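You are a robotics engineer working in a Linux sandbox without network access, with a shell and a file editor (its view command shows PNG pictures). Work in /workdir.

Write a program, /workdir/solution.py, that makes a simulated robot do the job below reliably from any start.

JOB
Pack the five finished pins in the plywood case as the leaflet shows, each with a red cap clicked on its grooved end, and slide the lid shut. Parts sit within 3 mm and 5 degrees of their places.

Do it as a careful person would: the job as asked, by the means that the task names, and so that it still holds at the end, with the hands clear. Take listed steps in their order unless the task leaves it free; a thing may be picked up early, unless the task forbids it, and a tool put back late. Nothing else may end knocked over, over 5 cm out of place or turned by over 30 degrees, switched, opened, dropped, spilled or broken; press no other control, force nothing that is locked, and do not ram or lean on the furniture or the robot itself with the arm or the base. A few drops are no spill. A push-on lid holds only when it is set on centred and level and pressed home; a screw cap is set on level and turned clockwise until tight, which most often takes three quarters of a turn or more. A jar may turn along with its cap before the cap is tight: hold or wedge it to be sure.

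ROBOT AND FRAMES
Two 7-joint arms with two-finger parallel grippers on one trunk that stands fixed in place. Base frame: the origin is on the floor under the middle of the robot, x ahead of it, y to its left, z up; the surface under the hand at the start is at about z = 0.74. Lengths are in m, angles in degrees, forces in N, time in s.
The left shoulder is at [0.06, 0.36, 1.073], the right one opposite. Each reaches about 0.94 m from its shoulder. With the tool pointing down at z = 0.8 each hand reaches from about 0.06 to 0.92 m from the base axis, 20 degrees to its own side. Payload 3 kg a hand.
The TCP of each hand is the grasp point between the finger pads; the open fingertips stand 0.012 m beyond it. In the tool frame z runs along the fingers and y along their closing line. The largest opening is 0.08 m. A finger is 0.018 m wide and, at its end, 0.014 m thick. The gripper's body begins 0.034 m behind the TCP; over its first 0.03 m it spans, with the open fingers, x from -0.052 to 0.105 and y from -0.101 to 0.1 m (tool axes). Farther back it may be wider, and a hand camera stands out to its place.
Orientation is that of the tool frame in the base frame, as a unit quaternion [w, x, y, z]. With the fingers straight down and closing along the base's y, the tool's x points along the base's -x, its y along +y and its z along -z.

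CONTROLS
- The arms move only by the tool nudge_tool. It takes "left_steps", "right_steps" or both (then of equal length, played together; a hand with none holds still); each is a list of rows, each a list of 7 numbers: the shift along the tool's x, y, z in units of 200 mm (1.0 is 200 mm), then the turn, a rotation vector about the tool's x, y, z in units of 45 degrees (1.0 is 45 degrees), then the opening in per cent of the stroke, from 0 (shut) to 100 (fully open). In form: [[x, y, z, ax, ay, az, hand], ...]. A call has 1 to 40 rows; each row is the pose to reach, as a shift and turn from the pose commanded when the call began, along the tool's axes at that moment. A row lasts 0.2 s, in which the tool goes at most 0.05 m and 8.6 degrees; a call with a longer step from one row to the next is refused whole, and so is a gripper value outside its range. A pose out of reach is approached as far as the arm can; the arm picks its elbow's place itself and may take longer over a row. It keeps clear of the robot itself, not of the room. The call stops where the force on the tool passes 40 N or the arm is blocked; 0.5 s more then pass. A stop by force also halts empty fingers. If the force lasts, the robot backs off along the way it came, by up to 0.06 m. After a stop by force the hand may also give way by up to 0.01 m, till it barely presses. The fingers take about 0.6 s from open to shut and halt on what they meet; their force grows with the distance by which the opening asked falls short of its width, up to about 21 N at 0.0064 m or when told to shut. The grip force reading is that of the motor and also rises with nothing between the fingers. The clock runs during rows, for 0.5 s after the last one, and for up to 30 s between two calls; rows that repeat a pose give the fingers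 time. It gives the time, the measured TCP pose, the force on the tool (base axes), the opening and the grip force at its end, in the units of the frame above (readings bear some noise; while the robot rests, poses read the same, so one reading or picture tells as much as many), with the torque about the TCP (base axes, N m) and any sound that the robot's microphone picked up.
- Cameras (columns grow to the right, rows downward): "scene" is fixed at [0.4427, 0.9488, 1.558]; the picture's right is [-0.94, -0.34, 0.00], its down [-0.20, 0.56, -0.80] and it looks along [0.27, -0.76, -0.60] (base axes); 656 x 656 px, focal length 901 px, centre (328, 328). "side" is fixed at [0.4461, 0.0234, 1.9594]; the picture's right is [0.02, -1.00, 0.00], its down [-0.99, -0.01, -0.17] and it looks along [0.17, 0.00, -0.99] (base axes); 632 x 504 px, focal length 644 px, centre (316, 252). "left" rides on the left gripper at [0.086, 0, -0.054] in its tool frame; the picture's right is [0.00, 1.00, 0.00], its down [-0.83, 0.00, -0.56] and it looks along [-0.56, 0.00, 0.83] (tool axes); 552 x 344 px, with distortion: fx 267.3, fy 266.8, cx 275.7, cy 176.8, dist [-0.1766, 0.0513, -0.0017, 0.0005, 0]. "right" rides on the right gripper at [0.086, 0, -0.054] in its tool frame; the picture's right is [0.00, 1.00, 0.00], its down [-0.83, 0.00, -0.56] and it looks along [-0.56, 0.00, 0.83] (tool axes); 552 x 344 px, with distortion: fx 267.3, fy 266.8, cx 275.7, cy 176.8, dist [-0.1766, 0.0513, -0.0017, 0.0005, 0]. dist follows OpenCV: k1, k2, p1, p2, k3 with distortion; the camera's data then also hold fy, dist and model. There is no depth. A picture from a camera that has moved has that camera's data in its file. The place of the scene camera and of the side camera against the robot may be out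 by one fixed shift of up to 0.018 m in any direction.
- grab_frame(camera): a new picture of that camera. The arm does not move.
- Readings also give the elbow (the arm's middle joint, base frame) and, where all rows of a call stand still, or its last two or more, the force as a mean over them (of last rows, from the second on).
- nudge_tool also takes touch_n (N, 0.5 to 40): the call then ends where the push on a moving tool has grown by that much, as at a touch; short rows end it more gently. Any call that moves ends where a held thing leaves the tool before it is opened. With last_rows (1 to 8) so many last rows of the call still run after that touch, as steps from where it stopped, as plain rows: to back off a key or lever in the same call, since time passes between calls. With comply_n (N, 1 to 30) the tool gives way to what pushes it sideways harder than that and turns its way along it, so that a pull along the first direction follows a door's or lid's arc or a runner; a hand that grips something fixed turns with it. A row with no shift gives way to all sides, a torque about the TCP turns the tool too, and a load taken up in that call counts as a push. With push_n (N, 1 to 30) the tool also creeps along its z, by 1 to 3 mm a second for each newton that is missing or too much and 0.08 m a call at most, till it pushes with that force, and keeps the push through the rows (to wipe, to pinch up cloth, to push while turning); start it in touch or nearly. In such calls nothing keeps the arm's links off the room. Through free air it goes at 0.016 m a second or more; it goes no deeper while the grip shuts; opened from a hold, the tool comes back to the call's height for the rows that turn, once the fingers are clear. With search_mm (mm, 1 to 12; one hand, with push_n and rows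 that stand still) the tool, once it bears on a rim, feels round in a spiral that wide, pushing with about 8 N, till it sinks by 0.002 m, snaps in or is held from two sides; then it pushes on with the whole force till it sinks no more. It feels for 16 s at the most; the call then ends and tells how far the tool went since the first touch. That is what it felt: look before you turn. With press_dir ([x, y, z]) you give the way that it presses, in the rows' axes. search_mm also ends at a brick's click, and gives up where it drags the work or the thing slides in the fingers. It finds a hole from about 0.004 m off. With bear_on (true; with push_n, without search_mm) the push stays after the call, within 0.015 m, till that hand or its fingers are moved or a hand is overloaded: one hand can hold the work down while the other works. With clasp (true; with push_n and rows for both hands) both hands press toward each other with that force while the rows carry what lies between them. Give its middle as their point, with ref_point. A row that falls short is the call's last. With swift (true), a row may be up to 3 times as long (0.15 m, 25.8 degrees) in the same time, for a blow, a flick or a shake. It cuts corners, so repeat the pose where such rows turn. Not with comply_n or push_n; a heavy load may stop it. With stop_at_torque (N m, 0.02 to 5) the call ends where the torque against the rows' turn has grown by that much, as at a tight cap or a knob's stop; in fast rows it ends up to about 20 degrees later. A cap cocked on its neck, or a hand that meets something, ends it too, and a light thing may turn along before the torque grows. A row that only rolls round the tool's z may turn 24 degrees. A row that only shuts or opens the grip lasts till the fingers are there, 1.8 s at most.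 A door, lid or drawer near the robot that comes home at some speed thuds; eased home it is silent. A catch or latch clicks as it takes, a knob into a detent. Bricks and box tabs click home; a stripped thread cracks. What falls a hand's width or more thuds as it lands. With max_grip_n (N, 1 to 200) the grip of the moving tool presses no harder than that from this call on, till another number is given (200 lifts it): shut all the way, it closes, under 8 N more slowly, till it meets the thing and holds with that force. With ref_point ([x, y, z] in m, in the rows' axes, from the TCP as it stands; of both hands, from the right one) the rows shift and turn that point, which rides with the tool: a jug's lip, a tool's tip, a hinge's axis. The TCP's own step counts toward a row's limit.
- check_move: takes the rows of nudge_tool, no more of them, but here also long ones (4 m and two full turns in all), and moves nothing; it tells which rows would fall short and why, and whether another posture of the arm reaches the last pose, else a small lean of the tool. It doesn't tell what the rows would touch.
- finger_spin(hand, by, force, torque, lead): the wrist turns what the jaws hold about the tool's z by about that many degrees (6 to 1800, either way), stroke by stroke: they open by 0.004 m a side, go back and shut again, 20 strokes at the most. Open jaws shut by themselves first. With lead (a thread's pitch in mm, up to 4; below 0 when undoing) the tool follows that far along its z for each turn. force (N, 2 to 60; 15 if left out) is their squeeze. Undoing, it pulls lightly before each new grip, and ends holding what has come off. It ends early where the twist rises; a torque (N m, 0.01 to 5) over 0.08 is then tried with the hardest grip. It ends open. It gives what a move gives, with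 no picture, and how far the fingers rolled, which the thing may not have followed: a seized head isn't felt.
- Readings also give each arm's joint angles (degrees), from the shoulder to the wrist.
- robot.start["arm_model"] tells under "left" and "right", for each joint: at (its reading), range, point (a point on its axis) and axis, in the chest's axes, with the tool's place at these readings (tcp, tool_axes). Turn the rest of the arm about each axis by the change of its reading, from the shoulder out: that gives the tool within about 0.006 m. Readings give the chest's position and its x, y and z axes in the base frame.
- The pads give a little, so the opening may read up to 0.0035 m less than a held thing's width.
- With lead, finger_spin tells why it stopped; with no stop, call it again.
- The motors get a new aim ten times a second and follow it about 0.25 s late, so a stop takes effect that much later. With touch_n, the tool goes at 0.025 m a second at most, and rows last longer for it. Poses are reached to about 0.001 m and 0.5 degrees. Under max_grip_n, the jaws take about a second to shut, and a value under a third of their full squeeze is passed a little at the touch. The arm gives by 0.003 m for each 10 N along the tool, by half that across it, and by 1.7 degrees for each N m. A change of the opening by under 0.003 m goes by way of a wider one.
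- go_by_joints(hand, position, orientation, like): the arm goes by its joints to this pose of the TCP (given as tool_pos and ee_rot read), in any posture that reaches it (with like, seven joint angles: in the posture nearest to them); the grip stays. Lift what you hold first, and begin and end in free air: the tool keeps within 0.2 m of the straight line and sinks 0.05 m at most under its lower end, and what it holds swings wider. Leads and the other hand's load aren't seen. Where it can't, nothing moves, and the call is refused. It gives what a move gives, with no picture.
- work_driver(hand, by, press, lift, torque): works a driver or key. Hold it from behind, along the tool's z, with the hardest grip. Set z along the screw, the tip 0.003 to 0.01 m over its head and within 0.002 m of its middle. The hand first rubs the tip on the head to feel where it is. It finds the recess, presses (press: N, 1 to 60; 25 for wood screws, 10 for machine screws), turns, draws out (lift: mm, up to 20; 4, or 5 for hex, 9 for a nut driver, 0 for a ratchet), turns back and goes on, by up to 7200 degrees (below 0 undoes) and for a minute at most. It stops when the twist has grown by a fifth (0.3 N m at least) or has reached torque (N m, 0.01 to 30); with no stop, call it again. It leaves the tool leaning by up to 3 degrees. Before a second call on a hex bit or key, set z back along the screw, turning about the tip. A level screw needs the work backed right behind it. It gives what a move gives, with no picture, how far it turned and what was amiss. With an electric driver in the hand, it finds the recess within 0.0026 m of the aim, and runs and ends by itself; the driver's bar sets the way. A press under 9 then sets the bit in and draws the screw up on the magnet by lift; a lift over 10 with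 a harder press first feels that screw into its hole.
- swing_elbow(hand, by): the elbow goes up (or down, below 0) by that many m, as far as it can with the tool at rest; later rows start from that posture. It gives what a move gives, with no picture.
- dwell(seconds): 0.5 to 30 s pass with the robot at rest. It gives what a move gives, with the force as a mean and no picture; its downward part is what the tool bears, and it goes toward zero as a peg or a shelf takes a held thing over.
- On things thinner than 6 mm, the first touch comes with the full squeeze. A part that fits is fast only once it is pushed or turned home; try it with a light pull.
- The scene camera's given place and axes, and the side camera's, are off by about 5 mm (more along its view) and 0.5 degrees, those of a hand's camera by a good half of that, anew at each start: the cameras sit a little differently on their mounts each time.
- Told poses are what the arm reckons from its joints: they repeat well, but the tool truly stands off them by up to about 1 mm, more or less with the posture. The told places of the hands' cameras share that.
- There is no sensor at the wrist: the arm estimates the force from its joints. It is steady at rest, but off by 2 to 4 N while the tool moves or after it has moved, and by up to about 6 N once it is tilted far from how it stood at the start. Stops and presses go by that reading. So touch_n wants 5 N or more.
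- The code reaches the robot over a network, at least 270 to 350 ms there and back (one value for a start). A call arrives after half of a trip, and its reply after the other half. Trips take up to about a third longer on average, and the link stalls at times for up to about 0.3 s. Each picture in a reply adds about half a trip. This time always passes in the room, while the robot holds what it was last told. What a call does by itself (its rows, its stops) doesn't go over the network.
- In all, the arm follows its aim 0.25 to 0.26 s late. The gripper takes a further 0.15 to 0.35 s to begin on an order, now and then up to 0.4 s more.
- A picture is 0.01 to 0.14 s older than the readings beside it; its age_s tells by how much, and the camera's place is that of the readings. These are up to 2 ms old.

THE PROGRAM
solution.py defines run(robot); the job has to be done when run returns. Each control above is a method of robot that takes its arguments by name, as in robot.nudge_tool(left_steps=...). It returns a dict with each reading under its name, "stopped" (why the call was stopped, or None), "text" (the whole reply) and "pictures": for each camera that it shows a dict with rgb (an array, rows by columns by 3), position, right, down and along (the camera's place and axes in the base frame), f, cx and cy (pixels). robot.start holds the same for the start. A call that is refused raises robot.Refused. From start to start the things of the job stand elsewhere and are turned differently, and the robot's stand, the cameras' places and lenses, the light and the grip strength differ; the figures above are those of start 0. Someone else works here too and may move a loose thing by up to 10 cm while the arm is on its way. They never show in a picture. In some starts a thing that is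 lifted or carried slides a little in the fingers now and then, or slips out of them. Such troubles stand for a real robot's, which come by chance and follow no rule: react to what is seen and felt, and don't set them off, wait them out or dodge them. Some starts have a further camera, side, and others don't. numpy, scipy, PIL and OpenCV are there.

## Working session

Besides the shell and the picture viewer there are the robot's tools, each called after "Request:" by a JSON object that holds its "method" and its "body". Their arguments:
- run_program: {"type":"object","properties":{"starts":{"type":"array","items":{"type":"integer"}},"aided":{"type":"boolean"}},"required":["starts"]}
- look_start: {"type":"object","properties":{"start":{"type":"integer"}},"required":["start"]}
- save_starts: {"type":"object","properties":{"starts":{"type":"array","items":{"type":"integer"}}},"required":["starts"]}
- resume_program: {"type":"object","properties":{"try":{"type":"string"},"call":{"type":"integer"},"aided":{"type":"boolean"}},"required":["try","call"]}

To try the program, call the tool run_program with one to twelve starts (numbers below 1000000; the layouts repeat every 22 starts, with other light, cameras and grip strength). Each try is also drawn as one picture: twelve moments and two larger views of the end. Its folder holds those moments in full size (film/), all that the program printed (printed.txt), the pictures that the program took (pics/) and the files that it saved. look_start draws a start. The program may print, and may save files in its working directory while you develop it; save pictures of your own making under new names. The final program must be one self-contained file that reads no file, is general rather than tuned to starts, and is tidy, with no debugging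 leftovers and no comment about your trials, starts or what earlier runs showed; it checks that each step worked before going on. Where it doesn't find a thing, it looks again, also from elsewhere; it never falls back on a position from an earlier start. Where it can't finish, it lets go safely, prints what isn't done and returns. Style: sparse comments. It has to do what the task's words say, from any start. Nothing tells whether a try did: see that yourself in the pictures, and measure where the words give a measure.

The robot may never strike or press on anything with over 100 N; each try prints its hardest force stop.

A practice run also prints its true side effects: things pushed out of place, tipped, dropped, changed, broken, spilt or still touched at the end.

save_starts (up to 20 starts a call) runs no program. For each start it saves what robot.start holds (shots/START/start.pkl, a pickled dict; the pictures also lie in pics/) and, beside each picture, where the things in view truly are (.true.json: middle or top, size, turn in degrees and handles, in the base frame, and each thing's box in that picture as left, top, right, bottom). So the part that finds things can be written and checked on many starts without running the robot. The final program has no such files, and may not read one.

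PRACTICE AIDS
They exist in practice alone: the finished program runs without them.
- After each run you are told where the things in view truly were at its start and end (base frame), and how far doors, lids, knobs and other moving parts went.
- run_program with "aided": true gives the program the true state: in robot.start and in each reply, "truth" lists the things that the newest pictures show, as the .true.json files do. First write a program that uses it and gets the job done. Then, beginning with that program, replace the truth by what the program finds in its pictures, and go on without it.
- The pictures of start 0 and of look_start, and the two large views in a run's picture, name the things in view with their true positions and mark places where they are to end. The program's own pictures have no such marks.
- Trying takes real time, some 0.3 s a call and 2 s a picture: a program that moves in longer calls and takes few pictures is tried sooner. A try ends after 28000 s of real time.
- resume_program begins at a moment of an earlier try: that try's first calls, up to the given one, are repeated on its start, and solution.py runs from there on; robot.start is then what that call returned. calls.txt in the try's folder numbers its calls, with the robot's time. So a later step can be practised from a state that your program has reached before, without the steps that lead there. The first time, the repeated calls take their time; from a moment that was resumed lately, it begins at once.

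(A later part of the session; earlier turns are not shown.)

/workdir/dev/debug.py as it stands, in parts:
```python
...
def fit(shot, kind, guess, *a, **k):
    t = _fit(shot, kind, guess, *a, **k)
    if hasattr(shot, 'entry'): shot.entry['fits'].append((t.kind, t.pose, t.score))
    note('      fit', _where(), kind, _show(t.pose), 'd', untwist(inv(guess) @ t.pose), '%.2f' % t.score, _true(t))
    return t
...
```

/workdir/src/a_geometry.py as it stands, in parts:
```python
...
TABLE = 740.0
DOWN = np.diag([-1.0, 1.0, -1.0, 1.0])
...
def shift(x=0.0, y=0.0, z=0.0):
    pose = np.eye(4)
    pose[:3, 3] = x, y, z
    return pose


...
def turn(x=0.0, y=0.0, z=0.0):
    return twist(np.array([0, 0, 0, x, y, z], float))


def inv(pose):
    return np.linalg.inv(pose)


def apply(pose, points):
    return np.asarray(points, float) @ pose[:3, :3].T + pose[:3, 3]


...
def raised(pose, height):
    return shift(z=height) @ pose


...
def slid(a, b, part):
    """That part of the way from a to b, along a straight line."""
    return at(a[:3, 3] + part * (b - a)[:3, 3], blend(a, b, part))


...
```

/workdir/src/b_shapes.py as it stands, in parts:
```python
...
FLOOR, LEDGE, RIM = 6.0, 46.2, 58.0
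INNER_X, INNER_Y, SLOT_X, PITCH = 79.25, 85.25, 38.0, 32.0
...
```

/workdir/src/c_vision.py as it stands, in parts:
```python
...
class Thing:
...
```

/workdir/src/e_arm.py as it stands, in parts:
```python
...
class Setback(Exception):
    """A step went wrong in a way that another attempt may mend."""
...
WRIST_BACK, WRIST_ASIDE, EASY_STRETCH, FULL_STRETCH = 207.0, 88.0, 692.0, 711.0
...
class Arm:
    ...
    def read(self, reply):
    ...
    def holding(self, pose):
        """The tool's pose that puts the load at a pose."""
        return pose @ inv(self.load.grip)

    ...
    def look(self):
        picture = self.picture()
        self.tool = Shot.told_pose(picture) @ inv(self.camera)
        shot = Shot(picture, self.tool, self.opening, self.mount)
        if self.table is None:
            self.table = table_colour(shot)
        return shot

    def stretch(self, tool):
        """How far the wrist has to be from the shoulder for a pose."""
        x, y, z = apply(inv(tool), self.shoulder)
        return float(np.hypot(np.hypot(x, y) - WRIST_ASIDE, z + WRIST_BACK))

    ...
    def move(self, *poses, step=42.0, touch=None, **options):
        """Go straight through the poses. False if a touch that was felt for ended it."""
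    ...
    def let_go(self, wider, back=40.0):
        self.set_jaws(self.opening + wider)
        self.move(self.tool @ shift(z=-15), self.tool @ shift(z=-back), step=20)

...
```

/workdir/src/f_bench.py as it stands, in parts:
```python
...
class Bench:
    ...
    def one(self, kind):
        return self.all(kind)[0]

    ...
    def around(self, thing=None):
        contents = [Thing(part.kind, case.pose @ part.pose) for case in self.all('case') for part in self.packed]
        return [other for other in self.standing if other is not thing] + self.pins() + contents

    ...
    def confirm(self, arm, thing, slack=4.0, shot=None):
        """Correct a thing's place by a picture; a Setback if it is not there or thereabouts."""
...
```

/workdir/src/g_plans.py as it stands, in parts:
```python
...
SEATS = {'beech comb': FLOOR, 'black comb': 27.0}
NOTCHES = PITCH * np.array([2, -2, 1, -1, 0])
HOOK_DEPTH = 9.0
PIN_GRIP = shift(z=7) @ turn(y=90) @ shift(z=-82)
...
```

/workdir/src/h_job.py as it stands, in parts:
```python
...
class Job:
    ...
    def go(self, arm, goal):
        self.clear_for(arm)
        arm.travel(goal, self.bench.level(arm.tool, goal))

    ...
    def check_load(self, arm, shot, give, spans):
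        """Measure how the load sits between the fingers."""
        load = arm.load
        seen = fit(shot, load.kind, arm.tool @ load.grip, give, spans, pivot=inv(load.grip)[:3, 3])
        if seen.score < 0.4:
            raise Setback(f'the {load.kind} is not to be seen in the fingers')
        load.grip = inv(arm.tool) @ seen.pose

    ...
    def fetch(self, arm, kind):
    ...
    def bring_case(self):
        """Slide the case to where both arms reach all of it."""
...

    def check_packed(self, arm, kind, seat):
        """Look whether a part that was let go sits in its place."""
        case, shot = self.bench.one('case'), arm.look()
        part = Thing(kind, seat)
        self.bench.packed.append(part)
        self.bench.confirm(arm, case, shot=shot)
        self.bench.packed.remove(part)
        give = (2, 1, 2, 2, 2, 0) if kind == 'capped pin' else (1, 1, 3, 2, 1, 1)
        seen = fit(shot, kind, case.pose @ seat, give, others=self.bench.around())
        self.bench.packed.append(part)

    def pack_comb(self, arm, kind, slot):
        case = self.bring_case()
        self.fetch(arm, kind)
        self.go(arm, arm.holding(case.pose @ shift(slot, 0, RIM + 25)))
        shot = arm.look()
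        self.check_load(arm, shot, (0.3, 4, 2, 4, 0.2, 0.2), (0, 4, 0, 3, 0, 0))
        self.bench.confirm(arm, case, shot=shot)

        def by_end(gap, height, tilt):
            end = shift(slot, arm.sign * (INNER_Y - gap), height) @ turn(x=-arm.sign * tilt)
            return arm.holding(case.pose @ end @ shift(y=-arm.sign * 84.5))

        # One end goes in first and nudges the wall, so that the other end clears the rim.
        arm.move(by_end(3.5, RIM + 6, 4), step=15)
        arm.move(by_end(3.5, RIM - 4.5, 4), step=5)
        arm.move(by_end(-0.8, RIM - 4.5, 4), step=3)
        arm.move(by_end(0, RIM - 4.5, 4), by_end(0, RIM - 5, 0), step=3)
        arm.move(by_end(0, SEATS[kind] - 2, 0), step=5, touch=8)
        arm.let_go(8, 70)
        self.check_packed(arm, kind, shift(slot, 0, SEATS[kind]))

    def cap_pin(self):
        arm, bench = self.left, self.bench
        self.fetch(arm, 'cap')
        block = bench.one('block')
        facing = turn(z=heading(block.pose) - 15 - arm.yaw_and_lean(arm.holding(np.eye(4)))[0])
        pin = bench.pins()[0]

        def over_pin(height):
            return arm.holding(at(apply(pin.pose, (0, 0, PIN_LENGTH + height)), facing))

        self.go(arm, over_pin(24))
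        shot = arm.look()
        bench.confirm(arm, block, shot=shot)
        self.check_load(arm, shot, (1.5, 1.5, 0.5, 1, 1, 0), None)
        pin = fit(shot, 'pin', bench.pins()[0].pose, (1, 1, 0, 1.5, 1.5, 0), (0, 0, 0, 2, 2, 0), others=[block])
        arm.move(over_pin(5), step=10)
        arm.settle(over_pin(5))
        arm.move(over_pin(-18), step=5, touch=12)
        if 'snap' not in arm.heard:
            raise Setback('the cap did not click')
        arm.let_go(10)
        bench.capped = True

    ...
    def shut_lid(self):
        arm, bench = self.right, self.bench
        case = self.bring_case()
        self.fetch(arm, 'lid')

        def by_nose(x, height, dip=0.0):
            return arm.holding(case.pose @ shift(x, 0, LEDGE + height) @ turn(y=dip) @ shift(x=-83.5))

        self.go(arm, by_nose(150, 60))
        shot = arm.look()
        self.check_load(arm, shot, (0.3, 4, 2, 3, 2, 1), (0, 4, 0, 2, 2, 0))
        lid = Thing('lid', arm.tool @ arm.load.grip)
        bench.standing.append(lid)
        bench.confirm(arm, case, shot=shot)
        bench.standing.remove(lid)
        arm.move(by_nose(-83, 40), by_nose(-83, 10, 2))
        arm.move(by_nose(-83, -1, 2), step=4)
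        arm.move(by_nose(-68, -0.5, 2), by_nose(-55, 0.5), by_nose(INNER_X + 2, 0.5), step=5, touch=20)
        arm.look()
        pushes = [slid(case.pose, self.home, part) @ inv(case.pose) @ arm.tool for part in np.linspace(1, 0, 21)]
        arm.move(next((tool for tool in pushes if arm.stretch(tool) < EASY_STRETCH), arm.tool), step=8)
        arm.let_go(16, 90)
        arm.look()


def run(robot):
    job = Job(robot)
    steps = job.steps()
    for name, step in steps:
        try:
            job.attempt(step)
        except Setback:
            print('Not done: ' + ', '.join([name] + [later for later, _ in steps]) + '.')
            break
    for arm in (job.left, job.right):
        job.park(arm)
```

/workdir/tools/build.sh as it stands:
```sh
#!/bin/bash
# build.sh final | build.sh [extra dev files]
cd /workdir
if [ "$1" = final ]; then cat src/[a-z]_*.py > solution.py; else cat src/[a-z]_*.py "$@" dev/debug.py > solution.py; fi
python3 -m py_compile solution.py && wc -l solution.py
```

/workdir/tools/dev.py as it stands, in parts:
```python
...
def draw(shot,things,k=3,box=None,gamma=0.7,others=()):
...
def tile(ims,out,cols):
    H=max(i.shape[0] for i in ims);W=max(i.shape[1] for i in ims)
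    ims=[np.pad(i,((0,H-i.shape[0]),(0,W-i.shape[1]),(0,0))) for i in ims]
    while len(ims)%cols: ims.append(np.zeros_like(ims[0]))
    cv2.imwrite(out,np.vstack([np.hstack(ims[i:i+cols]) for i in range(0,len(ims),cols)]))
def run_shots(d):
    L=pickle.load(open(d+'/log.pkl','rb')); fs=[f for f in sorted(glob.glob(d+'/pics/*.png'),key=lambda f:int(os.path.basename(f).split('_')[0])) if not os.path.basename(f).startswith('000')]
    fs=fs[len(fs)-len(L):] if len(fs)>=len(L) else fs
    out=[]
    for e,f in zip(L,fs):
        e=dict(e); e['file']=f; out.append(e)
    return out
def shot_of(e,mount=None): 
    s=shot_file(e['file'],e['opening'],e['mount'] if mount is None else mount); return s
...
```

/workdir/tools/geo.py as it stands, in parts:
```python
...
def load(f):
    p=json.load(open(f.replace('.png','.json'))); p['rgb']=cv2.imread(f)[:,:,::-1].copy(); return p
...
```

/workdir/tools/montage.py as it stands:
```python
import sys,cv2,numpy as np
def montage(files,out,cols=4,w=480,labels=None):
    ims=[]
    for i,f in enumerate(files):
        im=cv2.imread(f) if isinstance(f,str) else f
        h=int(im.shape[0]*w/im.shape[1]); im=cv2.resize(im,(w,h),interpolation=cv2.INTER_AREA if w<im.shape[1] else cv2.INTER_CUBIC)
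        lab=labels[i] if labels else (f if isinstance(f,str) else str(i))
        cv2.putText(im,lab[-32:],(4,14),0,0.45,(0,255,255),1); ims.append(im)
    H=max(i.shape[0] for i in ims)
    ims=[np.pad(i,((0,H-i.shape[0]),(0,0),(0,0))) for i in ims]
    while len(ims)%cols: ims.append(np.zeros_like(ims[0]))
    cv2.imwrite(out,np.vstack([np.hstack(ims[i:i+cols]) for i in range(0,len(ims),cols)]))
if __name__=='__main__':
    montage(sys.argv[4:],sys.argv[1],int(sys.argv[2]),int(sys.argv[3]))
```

View /workdir/view/a.png

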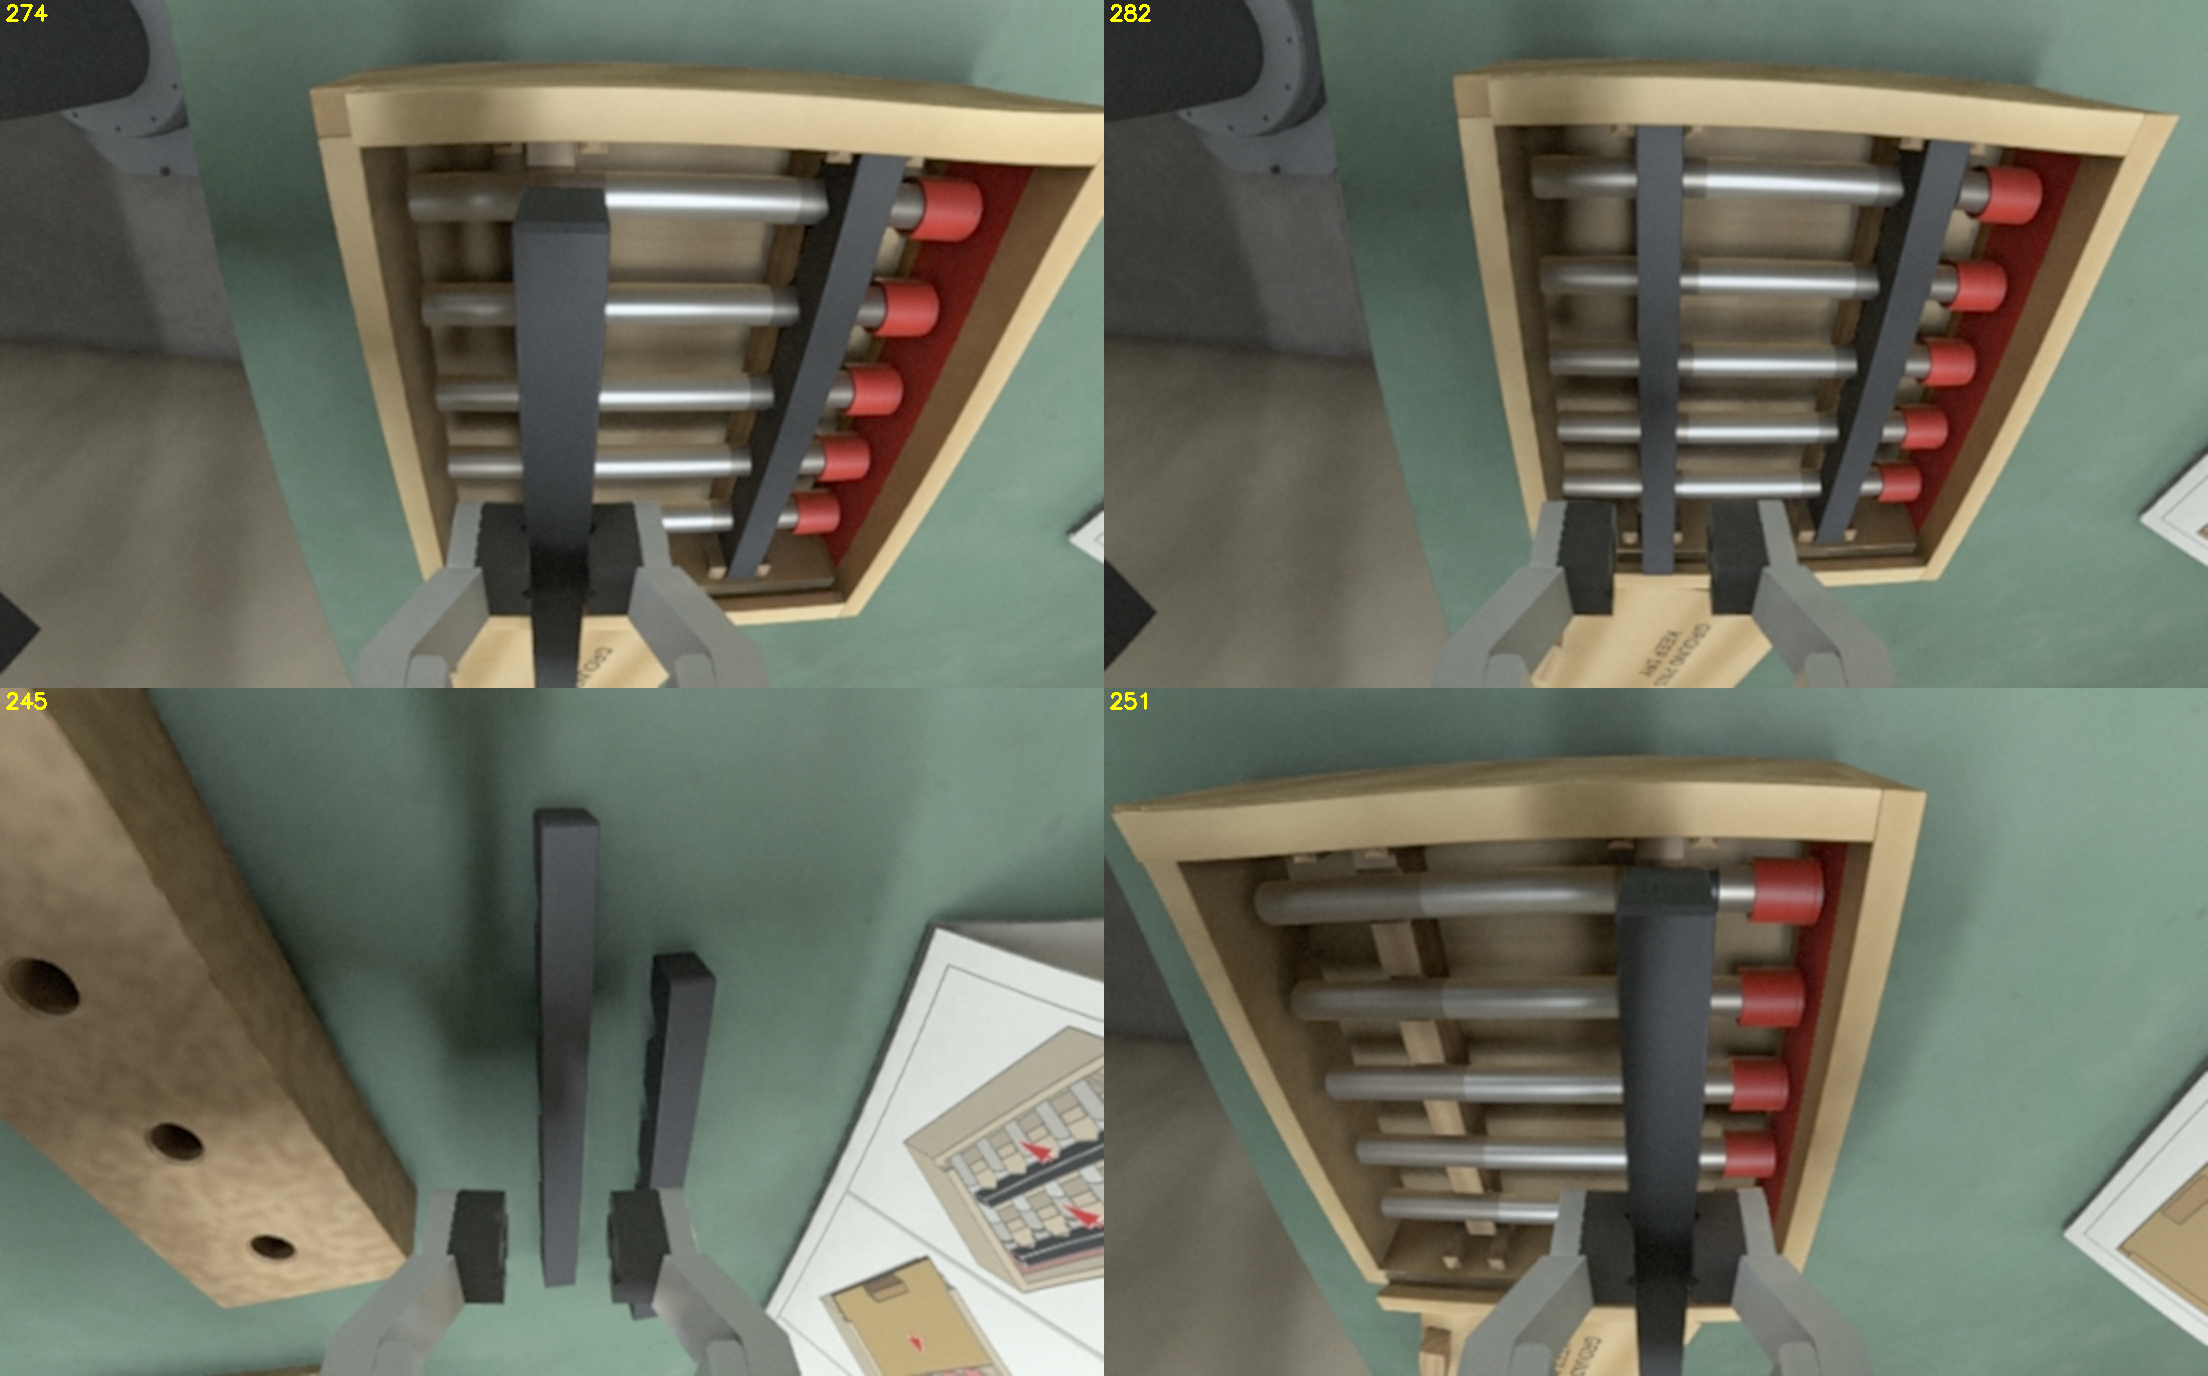

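```bash
cd /workdir && cat > tools/ed.py <<'EOF'
def sub(f,a,b,c=1):
    f='/workdir/'+f; s=open(f).read(); assert a in s,(f,a); open(f,'w').write(s.replace(a,b,c))
def between(f,a,b,new):
    f='/workdir/'+f; s=open(f).read(); i=s.index(a); j=s.index(b,i) if b else len(s); open(f,'w').write(s[:i]+new+s[j:])
EOF
./py - <<'EOF'
from ed import *
between('src/h_job.py','    def check_packed(','    def cap_pin(','''    def check_packed(self, arm, kind, seat):
        """Look whether a part that was let go sits in its place."""
        case, shot, part = self.bench.one('case'), arm.look(), Thing(kind, seat)
        others = self.bench.around()
        self.bench.packed.append(part)
        self.bench.confirm(arm, case, 6, shot)
        if kind == 'capped pin':
            seen = fit(shot, kind, case.pose @ seat, (1, 2, 4, 1, 1, 0), (0, 0, 5, 0, 0, 0), (0, 0, 75), others)
        else:
            seen = fit(shot, kind, case.pose @ seat, (0.3, 0.7, 6, 4, 0.5, 0.2), (0, 0, 8, 6, 0, 0), others=others)

    def pack_comb(self, arm, kind, slot):
        case = self.bring_case()
        self.fetch(arm, kind)
        self.go(arm, arm.holding(case.pose @ shift(slot, 0, RIM + 25)))
        shot = arm.look()
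        self.check_load(arm, shot, (0.3, 4, 1, 3, 0.2, 0.2), (0, 4, 0, 3, 0, 0))
        self.bench.confirm(arm, case, shot=shot)

        def by_end(gap, height, tilt=0.0):
            end = shift(slot, arm.sign * (INNER_Y - gap), height) @ turn(x=-arm.sign * tilt)
            return arm.holding(case.pose @ end @ shift(y=-arm.sign * 84.5))

        # One end goes in first and keeps nudging its wall, so that the other clears rim and ledge.
        arm.move(by_end(5.5, RIM + 6, 8), step=15)
        arm.move(by_end(5.5, 42, 8), by_end(-0.3, 42, 8), by_end(-1.5, 42, 5), by_end(-2.5, 41.5, 2.5), by_end(-3.2, 41),
                 by_end(-2.6, 39), by_end(-2.6, SEATS[kind] - 3), step=3, touch=14)
        height = apply(arm.tool @ arm.load.grip, (0, 0, 0))[2] - TABLE
        if height > SEATS[kind] + 2.5:
            raise Setback(f'the {kind} does not go down in its slot')
        arm.let_go(8, 60)
        arm.move(raised(arm.tool, 40), case.pose @ shift(slot - 20, 0, 135) @ DOWN)
        self.check_packed(arm, kind, shift(slot, 0, SEATS[kind]))

''')
between('src/h_job.py','        arm.move(by_nose(-68','def run(','''        arm.move(by_nose(-68, -0.5, 2), by_nose(-55, 0.5), by_nose(INNER_X + 2, 0.5), step=5, touch=20)
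        self.check_lid(arm)
        pushes = [slid(case.pose, self.home, part) for part in np.linspace(1, 0, 21)]
        back = next((pose for pose in pushes if arm.stretch(pose @ inv(case.pose) @ arm.tool) < EASY_STRETCH), case.pose)
        arm.move(back @ inv(case.pose) @ arm.tool, step=8)
        case.pose = back
        arm.let_go(16, 70)
        self.check_lid(arm)

    def check_lid(self, arm):
        case, shot = self.bench.one('case'), arm.look()
        self.bench.packed.append(Thing('lid', LID_SEAT))
        self.bench.confirm(arm, case, 6, shot)
        self.bench.packed.pop()
        lid = fit(shot, 'lid', case.pose @ LID_SEAT, (6, 1, 1, 0.5, 0.5, 0.5), (8, 0, 0, 0, 0, 0), others=[case])


''')
sub('src/g_plans.py','HOOK_DEPTH =','LID_SEAT = shift(INNER_X - 83.5, 0, LEDGE)\nHOOK_DEPTH =')
EOF
cat > tools/tr.sh <<'EOF'
#!/bin/bash
# tr.sh rundir [from] [to] : compact trace
awk -v a=${2:-0} -v b=${3:-99999} '$1 ~ /^[0-9]+$/ {n=$1} n>=a && n<=b' $1/trace.txt | sed 's/  */ /g; s/<run//g; s/stopped in row/STOP/; s/\[ /[/g; s/-0\. /0 /g; s/\. / /g' | cut -c1-${W:-175}
EOF
chmod +x tools/tr.sh; tools/build.sh
```

```text
1278 solution.py
```

Request:
{"method": "run_program", "body": {"starts": [1,10,17,9], "aided": true}}

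```text
start 1: the program ran to its end; ended at 670 s after 306 calls; force stops 0; side effects: none; picture: runs/013_start1/film.png
truly, at the start (base frame, m): plywood case middle [0.751, -0.005, 0.769], turned -105.0 degrees; beech comb middle [0.789, -0.263, 0.75], turned -87.0 degrees; black comb middle [0.837, 0.239, 0.748], turned -89.0 degrees; beech comb middle [0.849, -0.267, 0.75], turned -95.0 degrees; black comb middle [0.919, 0.182, 0.748], turned -115.0 degrees; finished steel pin middle [0.739, 0.336, 0.823], turned -83.0 degrees; finished steel pin middle [0.744, 0.291, 0.823], turned -83.0 degrees; finished steel pin middle [0.75, 0.246, 0.823], turned -83.0 degrees; finished steel pin middle [0.755, 0.202, 0.823], turned -83.0 degrees; finished steel pin middle [0.76, 0.157, 0.823], turned -83.0 degrees; sliding plywood lid middle [0.661, -0.351, 0.752], turned -76.0 degrees; red end cap middle [0.555, 0.202, 0.749], turned -107.0 degrees; red end cap middle [0.607, 0.297, 0.749], turned -100.0 degrees; red end cap middle [0.558, 0.162, 0.749], turned -83.0 degrees; red end cap middle [0.66, 0.259, 0.749], turned -119.0 degrees; red end cap middle [0.594, 0.078, 0.749], turned -56.0 degrees
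truly, at the end (base frame, m): plywood case middle [0.672, -0.064, 0.769], turned -84.0 degrees; beech comb middle [0.71, -0.059, 0.756], turned -83.0 degrees; black comb middle [0.71, -0.059, 0.775], turned -84.0 degrees; beech comb middle [0.635, -0.068, 0.756], turned -83.0 degrees; black comb middle [0.919, 0.182, 0.748], turned -115.0 degrees; finished steel pin middle [0.665, 0.0, 0.766], turned -83.0 degrees; finished steel pin middle [0.68, -0.127, 0.766], turned -83.0 degrees; finished steel pin middle [0.669, -0.032, 0.766], turned -83.0 degrees; finished steel pin middle [0.676, -0.095, 0.766], turned -83.0 degrees; finished steel pin middle [0.673, -0.063, 0.766], turned -83.0 degrees; sliding plywood lid middle [0.661, -0.351, 0.752], turned -76.0 degrees; red end cap middle [0.738, -0.024, 0.766], turned -83.0 degrees; red end cap middle [0.734, 0.008, 0.766], turned -83.0 degrees; red end cap middle [0.744, -0.087, 0.766], turned -83.0 degrees; red end cap middle [0.749, -0.119, 0.766], turned -83.0 degrees; red end cap middle [0.741, -0.056, 0.766], turned 97.0 degrees
[254] Setback: the left arm did not get there (None).
[264] Setback: the left arm did not get there (None).
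[274] Setback: the left arm did not get there (None).
[284] Setback: the left arm did not get there (None).
[294] Setback: the left arm did not get there (None).
[304] Setback: the left arm did not get there (None).
[304] Not done: put in a black comb, slide the lid shut.

start 10: the program ran to its end; ended at 679 s after 306 calls; force stops 0; side effects: high comb is still touched; picture: runs/013_start10/film.png
truly, at the start (base frame, m): plywood case middle [0.791, -0.032, 0.769], turned -90.0 degrees; beech comb middle [0.806, -0.263, 0.75], turned -86.0 degrees; black comb middle [0.823, 0.24, 0.748], turned -71.0 degrees; beech comb middle [0.889, -0.269, 0.75], turned -112.0 degrees; black comb middle [0.937, 0.241, 0.748], turned -88.0 degrees; finished steel pin middle [0.719, 0.305, 0.823], turned -89.0 degrees; finished steel pin middle [0.72, 0.26, 0.823], turned -89.0 degrees; finished steel pin middle [0.72, 0.215, 0.823], turned -89.0 degrees; finished steel pin middle [0.72, 0.17, 0.823], turned -89.0 degrees; finished steel pin middle [0.721, 0.125, 0.823], turned -89.0 degrees; sliding plywood lid middle [0.643, -0.253, 0.752], turned -95.0 degrees; red end cap middle [0.583, 0.238, 0.749], turned -91.0 degrees; red end cap middle [0.626, 0.288, 0.749], turned -60.0 degrees; red end cap middle [0.584, 0.274, 0.749], turned -124.0 degrees; red end cap middle [0.555, 0.155, 0.749], turned -97.0 degrees; red end cap middle [0.555, 0.113, 0.749], turned -80.0 degrees
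truly, at the end (base frame, m): plywood case middle [0.689, -0.048, 0.769], turned -90.0 degrees; beech comb middle [0.727, -0.048, 0.756], turned -89.0 degrees; black comb middle [0.465, 0.448, 1.037], turned 0.0 degrees; beech comb middle [0.651, -0.048, 0.756], turned -90.0 degrees; black comb middle [0.937, 0.241, 0.748], turned -88.0 degrees; finished steel pin middle [0.686, 0.016, 0.766], turned -89.0 degrees; finished steel pin middle [0.689, -0.112, 0.766], turned -89.0 degrees; finished steel pin middle [0.687, -0.016, 0.766], turned -89.0 degrees; finished steel pin middle [0.688, -0.08, 0.766], turned -89.0 degrees; finished steel pin middle [0.687, -0.048, 0.766], turned -89.0 degrees; sliding plywood lid middle [0.643, -0.253, 0.752], turned -95.0 degrees; red end cap middle [0.756, -0.047, 0.766], turned -90.0 degrees; red end cap middle [0.755, 0.017, 0.766], turned -90.0 degrees; red end cap middle [0.757, -0.079, 0.766], turned -90.0 degrees; red end cap middle [0.756, -0.015, 0.766], turned -90.0 degrees; red end cap middle [0.758, -0.111, 0.766], turned -90.0 degrees
[255] Setback: the black comb is not to be seen in the fingers.
[265] Setback: the black comb is not to be seen in the fingers.
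[275] Setback: the black comb is not to be seen in the fingers.
[285] Setback: the black comb is not to be seen in the fingers.
[295] Setback: the black comb is not to be seen in the fingers.
[305] Setback: the black comb is not to be seen in the fingers.
[305] Not done: put in a black comb, put in a black comb, slide the lid shut.

start 17: the program ran to its end; ended at 874 s after 375 calls; force stops 0; side effects: none; picture: runs/013_start17/film.png
truly, at the start (base frame, m): plywood case middle [0.809, -0.049, 0.769], turned -89.0 degrees; beech comb middle [0.673, -0.127, 0.75], turned -108.0 degrees; black comb middle [0.818, 0.266, 0.748], turned -83.0 degrees; beech comb middle [0.824, -0.255, 0.75], turned -119.0 degrees; black comb middle [0.87, 0.156, 0.748], turned -90.0 degrees; finished steel pin middle [0.745, 0.3, 0.823], turned -100.0 degrees; finished steel pin middle [0.737, 0.256, 0.823], turned -100.0 degrees; finished steel pin middle [0.729, 0.211, 0.823], turned -100.0 degrees; finished steel pin middle [0.72, 0.167, 0.823], turned -100.0 degrees; finished steel pin middle [0.712, 0.123, 0.823], turned -100.0 degrees; sliding plywood lid middle [0.642, -0.359, 0.752], turned -98.0 degrees; red end cap middle [0.644, 0.358, 0.749], turned -111.0 degrees; red end cap middle [0.598, 0.236, 0.749], turned -95.0 degrees; red end cap middle [0.616, 0.293, 0.749], turned -87.0 degrees; red end cap middle [0.599, 0.071, 0.749], turned -76.0 degrees; red end cap middle [0.555, 0.095, 0.749], turned -68.0 degrees
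truly, at the end (base frame, m): plywood case middle [0.658, -0.077, 0.769], turned -84.0 degrees; beech comb middle [0.621, -0.081, 0.756], turned -84.0 degrees; black comb middle [0.697, -0.073, 0.775], turned -84.0 degrees; beech comb middle [0.696, -0.073, 0.756], turned -84.0 degrees; black comb middle [0.87, 0.156, 0.748], turned -90.0 degrees; finished steel pin middle [0.649, -0.014, 0.766], turned -84.0 degrees; finished steel pin middle [0.663, -0.141, 0.766], turned -84.0 degrees; finished steel pin middle [0.651, -0.045, 0.766], turned -84.0 degrees; finished steel pin middle [0.659, -0.109, 0.766], turned -84.0 degrees; finished steel pin middle [0.656, -0.077, 0.766], turned -84.0 degrees; sliding plywood lid middle [0.642, -0.359, 0.752], turned -98.0 degrees; red end cap middle [0.731, -0.133, 0.766], turned -84.0 degrees; red end cap middle [0.718, -0.006, 0.766], turned -84.0 degrees; red end cap middle [0.72, -0.038, 0.766], turned -84.0 degrees; red end cap middle [0.725, -0.07, 0.766], turned 96.0 degrees; red end cap middle [0.728, -0.102, 0.766], turned -84.0 degrees
[170] Setback: the hand met something on the way into the case.
[189] Setback: the hand met something on the way into the case.
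[207] Setback: the hand met something on the way into the case.
[318] Setback: the black comb is not where it was.
[329] Setback: the black comb is not where it was.
[340] Setback: the black comb is not where it was.
[351] Setback: the black comb is not where it was.
[362] Setback: the black comb is not where it was.
[373] Setback: the black comb is not where it was.
[373] Not done: put in a black comb, slide the lid shut.

start 9: the program ran to its end; ended at 735 s after 328 calls; force stops 0; side effects: none; picture: runs/013_start9/film.png
truly, at the start (base frame, m): plywood case middle [0.832, 0.0, 0.769], turned -91.0 degrees; beech comb middle [0.778, -0.215, 0.75], turned -78.0 degrees; black comb middle [0.83, 0.217, 0.748], turned -90.0 degrees; beech comb middle [0.843, -0.253, 0.75], turned -98.0 degrees; black comb middle [0.894, 0.258, 0.748], turned -91.0 degrees; finished steel pin middle [0.697, 0.328, 0.823], turned -86.0 degrees; finished steel pin middle [0.7, 0.283, 0.823], turned -86.0 degrees; finished steel pin middle [0.703, 0.238, 0.823], turned -86.0 degrees; finished steel pin middle [0.706, 0.193, 0.823], turned -86.0 degrees; finished steel pin middle [0.709, 0.149, 0.823], turned -86.0 degrees; sliding plywood lid middle [0.64, -0.317, 0.752], turned -81.0 degrees; red end cap middle [0.576, 0.361, 0.749], turned -103.0 degrees; red end cap middle [0.588, 0.318, 0.749], turned -85.0 degrees; red end cap middle [0.559, 0.19, 0.749], turned -86.0 degrees; red end cap middle [0.608, 0.234, 0.749], turned -118.0 degrees; red end cap middle [0.704, 0.045, 0.749], turned -115.0 degrees
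truly, at the end (base frame, m): plywood case middle [0.698, -0.027, 0.769], turned -89.0 degrees; beech comb middle [0.736, -0.026, 0.756], turned -89.0 degrees; black comb middle [0.736, -0.026, 0.775], turned -89.0 degrees; beech comb middle [0.66, -0.027, 0.756], turned -89.0 degrees; black comb middle [0.894, 0.258, 0.748], turned -91.0 degrees; finished steel pin middle [0.694, 0.038, 0.766], turned -89.0 degrees; finished steel pin middle [0.695, -0.09, 0.766], turned -89.0 degrees; finished steel pin middle [0.694, 0.006, 0.766], turned -89.0 degrees; finished steel pin middle [0.695, -0.058, 0.766], turned -89.0 degrees; finished steel pin middle [0.694, -0.026, 0.766], turned -89.0 degrees; sliding plywood lid middle [0.64, -0.317, 0.752], turned -81.0 degrees; red end cap middle [0.764, -0.057, 0.766], turned -89.0 degrees; red end cap middle [0.763, -0.025, 0.766], turned -89.0 degrees; red end cap middle [0.763, 0.039, 0.766], turned -89.0 degrees; red end cap middle [0.764, -0.089, 0.766], turned -89.0 degrees; red end cap middle [0.763, 0.007, 0.766], turned -89.0 degrees
[271] Setback: the black comb is not where it was.
[282] Setback: the black comb is not where it was.
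[293] Setback: the black comb is not where it was.
[304] Setback: the black comb is not where it was.
[315] Setback: the black comb is not where it was.
[326] Setback: the black comb is not where it was.
[326] Not done: put in a black comb, slide the lid shut.
```

```bash
cd /workdir && tools/tr.sh runs/013_start1 250 256; echo; tools/tr.sh runs/013_start10 247 256; echo;  tools/tr.sh runs/013_start17 164 171; tools/tr.sh runs/013_start17 315 319; echo; tools/tr.sh runs/013_start9 268 272
cat > tools/see.py <<'EOF'
from dev import *
ims=[]; k=int(os.environ.get('K',2))
for a in sys.argv[1:]:
    if not a.isdigit(): E={e['n']:e for e in run_shots('/workdir/runs/'+a)}; name=a; continue
    n=int(a); e=E[min(E,key=lambda m:abs(m-n))]; s=shot_of(e)
    im=draw(s,[] if os.environ.get('RAW') else [Thing(*f) for f in e['fits']],k); cv2.putText(im,name+' '+str(e['n']),(5,20),0,0.6,(0,255,255),2); ims.append(im)
tile(ims,'/workdir/view/a.png',int(os.environ.get('C',2)))
EOF
RAW=1 K=1 C=2 ./py tools/see.py 013_start10 255 250 013_start17 318 166 013_start9 271 013_start1 252
```

```text
250 498.9 l let_go<pack_comb [708.3 -43.6 102.7] yaw -83.7 [-0.9 -0.1] w 19.4 F [0.4 -0.8 -1.2] q 23 56 14 68 -13 57 -46 
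251 502.7 l pack_comb [691.3 -65 135.3] yaw 5.5 [0 -0.2] w 19.4 F [0.9 0.8 -0.9] q 34 52 -1 69 0 60 39 
252 LOOK l check_packed<pack_comb drift [0.4 -0.1 0.4]
 fit confirm<check_packed<pack_comb case [673.6 -63.3 0 0 0 6.3] d [1 4 0 0 0 0.5] 0.89 ERR [1.6 0.7 0 ] tilt 0 yaw 0.3
 fit check_packed<pack_comb black comb [711.4 -59.1 27 -0.2 0.1 6.3] d [0 0 0 -0.2 0.1 0 ] 0.79 ERR [1.4 0 0.5] tilt 0 yaw 0.3
253 508.9 l travel<go<rake [818.3 52.3 123.9] yaw -151.5 [-26.6 -24.1] w 80.0 F [-0.7 0.6 0.6] q -9 62 39 80 -30 18 -122 
254 512.4 l travel<go<rake [879.9 109.8 94 ] yaw -230.3 [-41.7 -34.6] w 80.0 F [-0.5 1.1 0.9] q -24 99 76 63 -67 22 -210 
##### Setback: the left arm did not get there (None).
255 514.2 l regroup [879.7 110.1 199.6] yaw -230.0 [-41.5 -34.4] w 80.0 F [-1.5 1.2 0.8] q -28 87 75 70 -63 25 -203 
256 515.6 r regroup [449.1 -450.6 308.1] yaw -0.1 [0.1 -0.3] w 19.2 F [0.1 0.5 -0.4] q 0 -25 -13 148 -6 57 -8 

247 LOOK l check_packed<pack_pin drift [0.6 -2.2 -0.4]
 fit confirm<check_packed<pack_pin case [689 -47.8 0 0 0 0.6] d [-0.2 0 0 0 0 0 ] 0.86 ERR [0 0.2 0 ] tilt 0 yaw 0.6
 fit check_packed<pack_pin capped pin [612.4 -47.3 27 -127.2 -0.6 -126.8] d [0.5 -1.4 -0.6 -0.1 -0.2 0 ] 0.88 ERR [0.4 1.5 0.8] tilt 90
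248 521.4 l travel<go<grasp [817.6 253.2 68.7] yaw -70.5 [0.1 0.1] w 32.1 F [-0.2 -0.2 0.8] q 5 59 5 65 -5 56 -60 
249 LOOK l confirm<grasp<take drift [1.1 -0.4 -0.1]
 fit confirm<grasp<take black comb [824.1 241.4 0 0 0 19.5] d [1 0.4 0 0 0 -0.1] 0.88 ERR [1.1 1.4 0.5] tilt 0 yaw 0.5
250 523.7 l grasp<take<fetch [820.1 255.7 47.2] yaw -70.5 [0.1 0.1] w 32.1 F [0.1 0 0.2] q 5 62 4 63 -5 55 -60 
251 525.8 l grasp<take<fetch [818.6 256.1 19.4] yaw -70.5 [0.1 0.1] w 32.1 F [-0.3 -0.6 1.9] q 5 65 4 62 -5 53 -60 
252 527.3 l set_jaws<close_on<grasp [818.5 256.1 19.3] yaw -70.5 [0.1 0.1] w 11.2 F [-0.9 -0.8 1.5] q 5 65 4 62 -5 53 -60 
253 529.1 l take<fetch<pack_comb [818.2 256.5 59.2] yaw -70.5 [0.1 0.1] w 11.2 F [-1.1 0.8 0.4] q 6 60 3 65 -3 55 -61 
254 532.6 l travel<go<pack_comb [726.9 -31.2 102 ] yaw -89.6 [-0.2 -0.4] w 11.2 F [-0.4 0.2 0.3] q 25 58 9 63 -9 59 -55 
255 LOOK l pack_comb drift [1.7 -1 -0.4]
 fit check_load<pack_comb black comb [726.1 -42.9 83.6 -1 -0.4 0.4] d [0 2.6 0.1 -0.8 0 0 ] 0.22 ERR [-0.9 5.2 0.1] tilt 1 yaw 0.4
##### Setback: the black comb is not to be seen in the fingers.
256 535.1 l regroup [727.1 -31.3 200.2] yaw -89.6 [-0.2 -0.4] w 11.2 F [-0.2 -0.4 0.3] q 24 51 10 61 -8 68 -56 

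164 352.3 l swing<upright<draw_pin [706.3 158.7 290.5] yaw -33.1 [-63 -2.3] w 11.0 F [-0.5 -0.5 0.2] q -39 36 52 104 46 52 -57 
165 356.3 l swing<upright<draw_pin [689.9 100.2 290.3] yaw -179.9 [-0.3 0.1] w 11.0 F [-0.3 0.6 -0.6] q -1 28 29 89 -14 66 -149 
166 359.1 l travel<go<pack_pin [661.7 -45.3 99.3] yaw -174.0 [0.3 -0.1] w 11.0 F [0 0 0.2] q 16 50 24 81 -24 53 -128 
167 LOOK l pack_pin drift [-1.2 0.5 -0.4]
 fit check_load<pack_pin capped pin [574.8 -54.8 90.4 -122.3 -6.1 -125.7] d [-2 -0.1 -4.2 0 1.5 0 ] 0.55 ERR [13.4 1.1 1.5] tilt 90
 fit confirm<pack_pin case [658.8 -78.7 0 0 0 5.9] d [0 0 0 0 0 -0.1] 0.88 ERR [-1.2 0.3 0 ] tilt 0 yaw -0.1
168 361.6 l pack_pin [667.2 -45 73.2] yaw -174.0 [-0.2 1.4] w 11.0 F [-1 0.6 -0.3] q 16 55 24 78 -23 54 -129 
169 363.2 l settle<pack_pin [665.9 -46 72.8] yaw -174.0 [-0.2 1.4] w 11.0 F [0 1.1 0.3] q 16 55 24 78 -23 54 -129 
170 365.6 l pack_pin [665.2 -46.6 45.6] yaw -173.9 [-0.2 1.8] w 11.0 F [-1.2 1.7 1.2] q 16 58 24 77 -24 52 -129 STOP 8 (left hand): the force on the tool changed by as much as
##### Setback: the hand met something on the way into the case.
171 367.7 l regroup [665.1 -46.7 200.1] yaw -174.5 [-0.2 1.7] w 11.0 F [-2.1 1 -0.5] q 14 44 28 77 -20 65 -131 
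315 LOOK l check_packed<pack_comb drift [-0.1 -0.2 -0.2]
 fit confirm<check_packed<pack_comb case [659.1 -78.1 0 0 0 6.4] d [1 1.1 0 0 0 0.3] 0.90 ERR [1.1 -1.1 0 ] tilt 0 yaw 0.4
 fit check_packed<pack_comb black comb [696.8 -73.9 27 0 0.1 6.4] d [0 -0.1 0 0 0.1 0 ] 0.81 ERR [-0.1 -0.9 0.5] tilt 0 yaw 0.4
316 701.2 l travel<go<rake [846.2 113.9 120 ] yaw -147.1 [0.5 -29.5] w 79.9 F [-1.4 1 1 ] q 11 55 9 74 -36 26 -104 
317 703.8 l travel<go<rake [882.8 154.7 82.5] yaw -180.5 [-0.2 -36 ] w 79.9 F [0.1 0.1 1.5] q 6 64 10 66 -46 19 -133 
318 LOOK l confirm<rake<fetch drift [-1.1 0.5 -0.9]
 fit confirm<rake<fetch black comb [873.9 154.8 0 0 0 -0.1] d [3.8 -0.3 0 0 0 0.3] 0.52 ERR [3.9 -1.2 0.5] tilt 0 yaw -0.1
 fit find<confirm<rake black comb [869 128.5 0 0 0 -0.1] d [0.9 -0.6 0 0 0 -0.1] 0.39 ERR [-1 -27.5 0.5] tilt 0 yaw -0.1
 fit find<confirm<rake black comb [927.3 98.5 0 0 0 52.6] d [0.1 1.9 0 0 0 1.6] 0.24 ERR [57.3 -57.5 0.5] tilt 0 yaw 52.6
##### Setback: the black comb is not where it was.
319 706.5 l regroup [882.5 154.8 200.8] yaw -180.4 [-0.1 -36 ] w 79.9 F [-0.8 0.6 2.3] q 3 52 16 72 -42 26 -138 

268 LOOK l check_packed<pack_comb drift [0 -0.3 -0.5]
 fit confirm<check_packed<pack_comb case [697.8 -27.5 0 0 0 1.2] d [0.5 2.4 0 0 0 0.4] 0.93 ERR [-0.2 -0.5 0 ] tilt 0 yaw 0.2
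 fit check_packed<pack_comb black comb [735.9 -26.7 26.4 -0.1 0.1 1.2] d [0 0 -0.6 -0.1 0.1 0 ] 0.84 ERR [-0.1 -0.7 -0.1] tilt 0 yaw 0.2
269 564.1 l travel<go<rake [878.5 216.8 119.9] yaw -154.2 [1.1 -30.7] w 79.4 F [-0.7 -3.4 -0.2] q -2 57 16 73 -41 25 -118 
270 566.3 l travel<go<rake [905.9 259.1 82.9] yaw -180.4 [-0.2 -36 ] w 79.4 F [-1.1 -2.7 -1.1] q -6 67 18 65 -48 18 -143 
271 LOOK l confirm<rake<fetch drift [-1.9 -0.3 -1.4]
 fit confirm<rake<fetch black comb [899.2 258.5 0 0 0 0 ] d [5.6 0 0 0 0 0.3] 0.54 ERR [5.2 0.5 0.5] tilt 0 yaw 1.0
 fit find<confirm<rake black comb [895.9 235.3 0 0 0 -0.2] d [4.4 2.8 0 0 0 -0.2] 0.45 ERR [1.9 -22.7 0.5] tilt 0 yaw 0.8
##### Setback: the black comb is not where it was.
272 569.0 l regroup [906 259.5 200 ] yaw -180.4 [-0.2 -36 ] w 79.4 F [-0.6 -2.9 -2 ] q -10 54 24 71 -44 26 -147 
```

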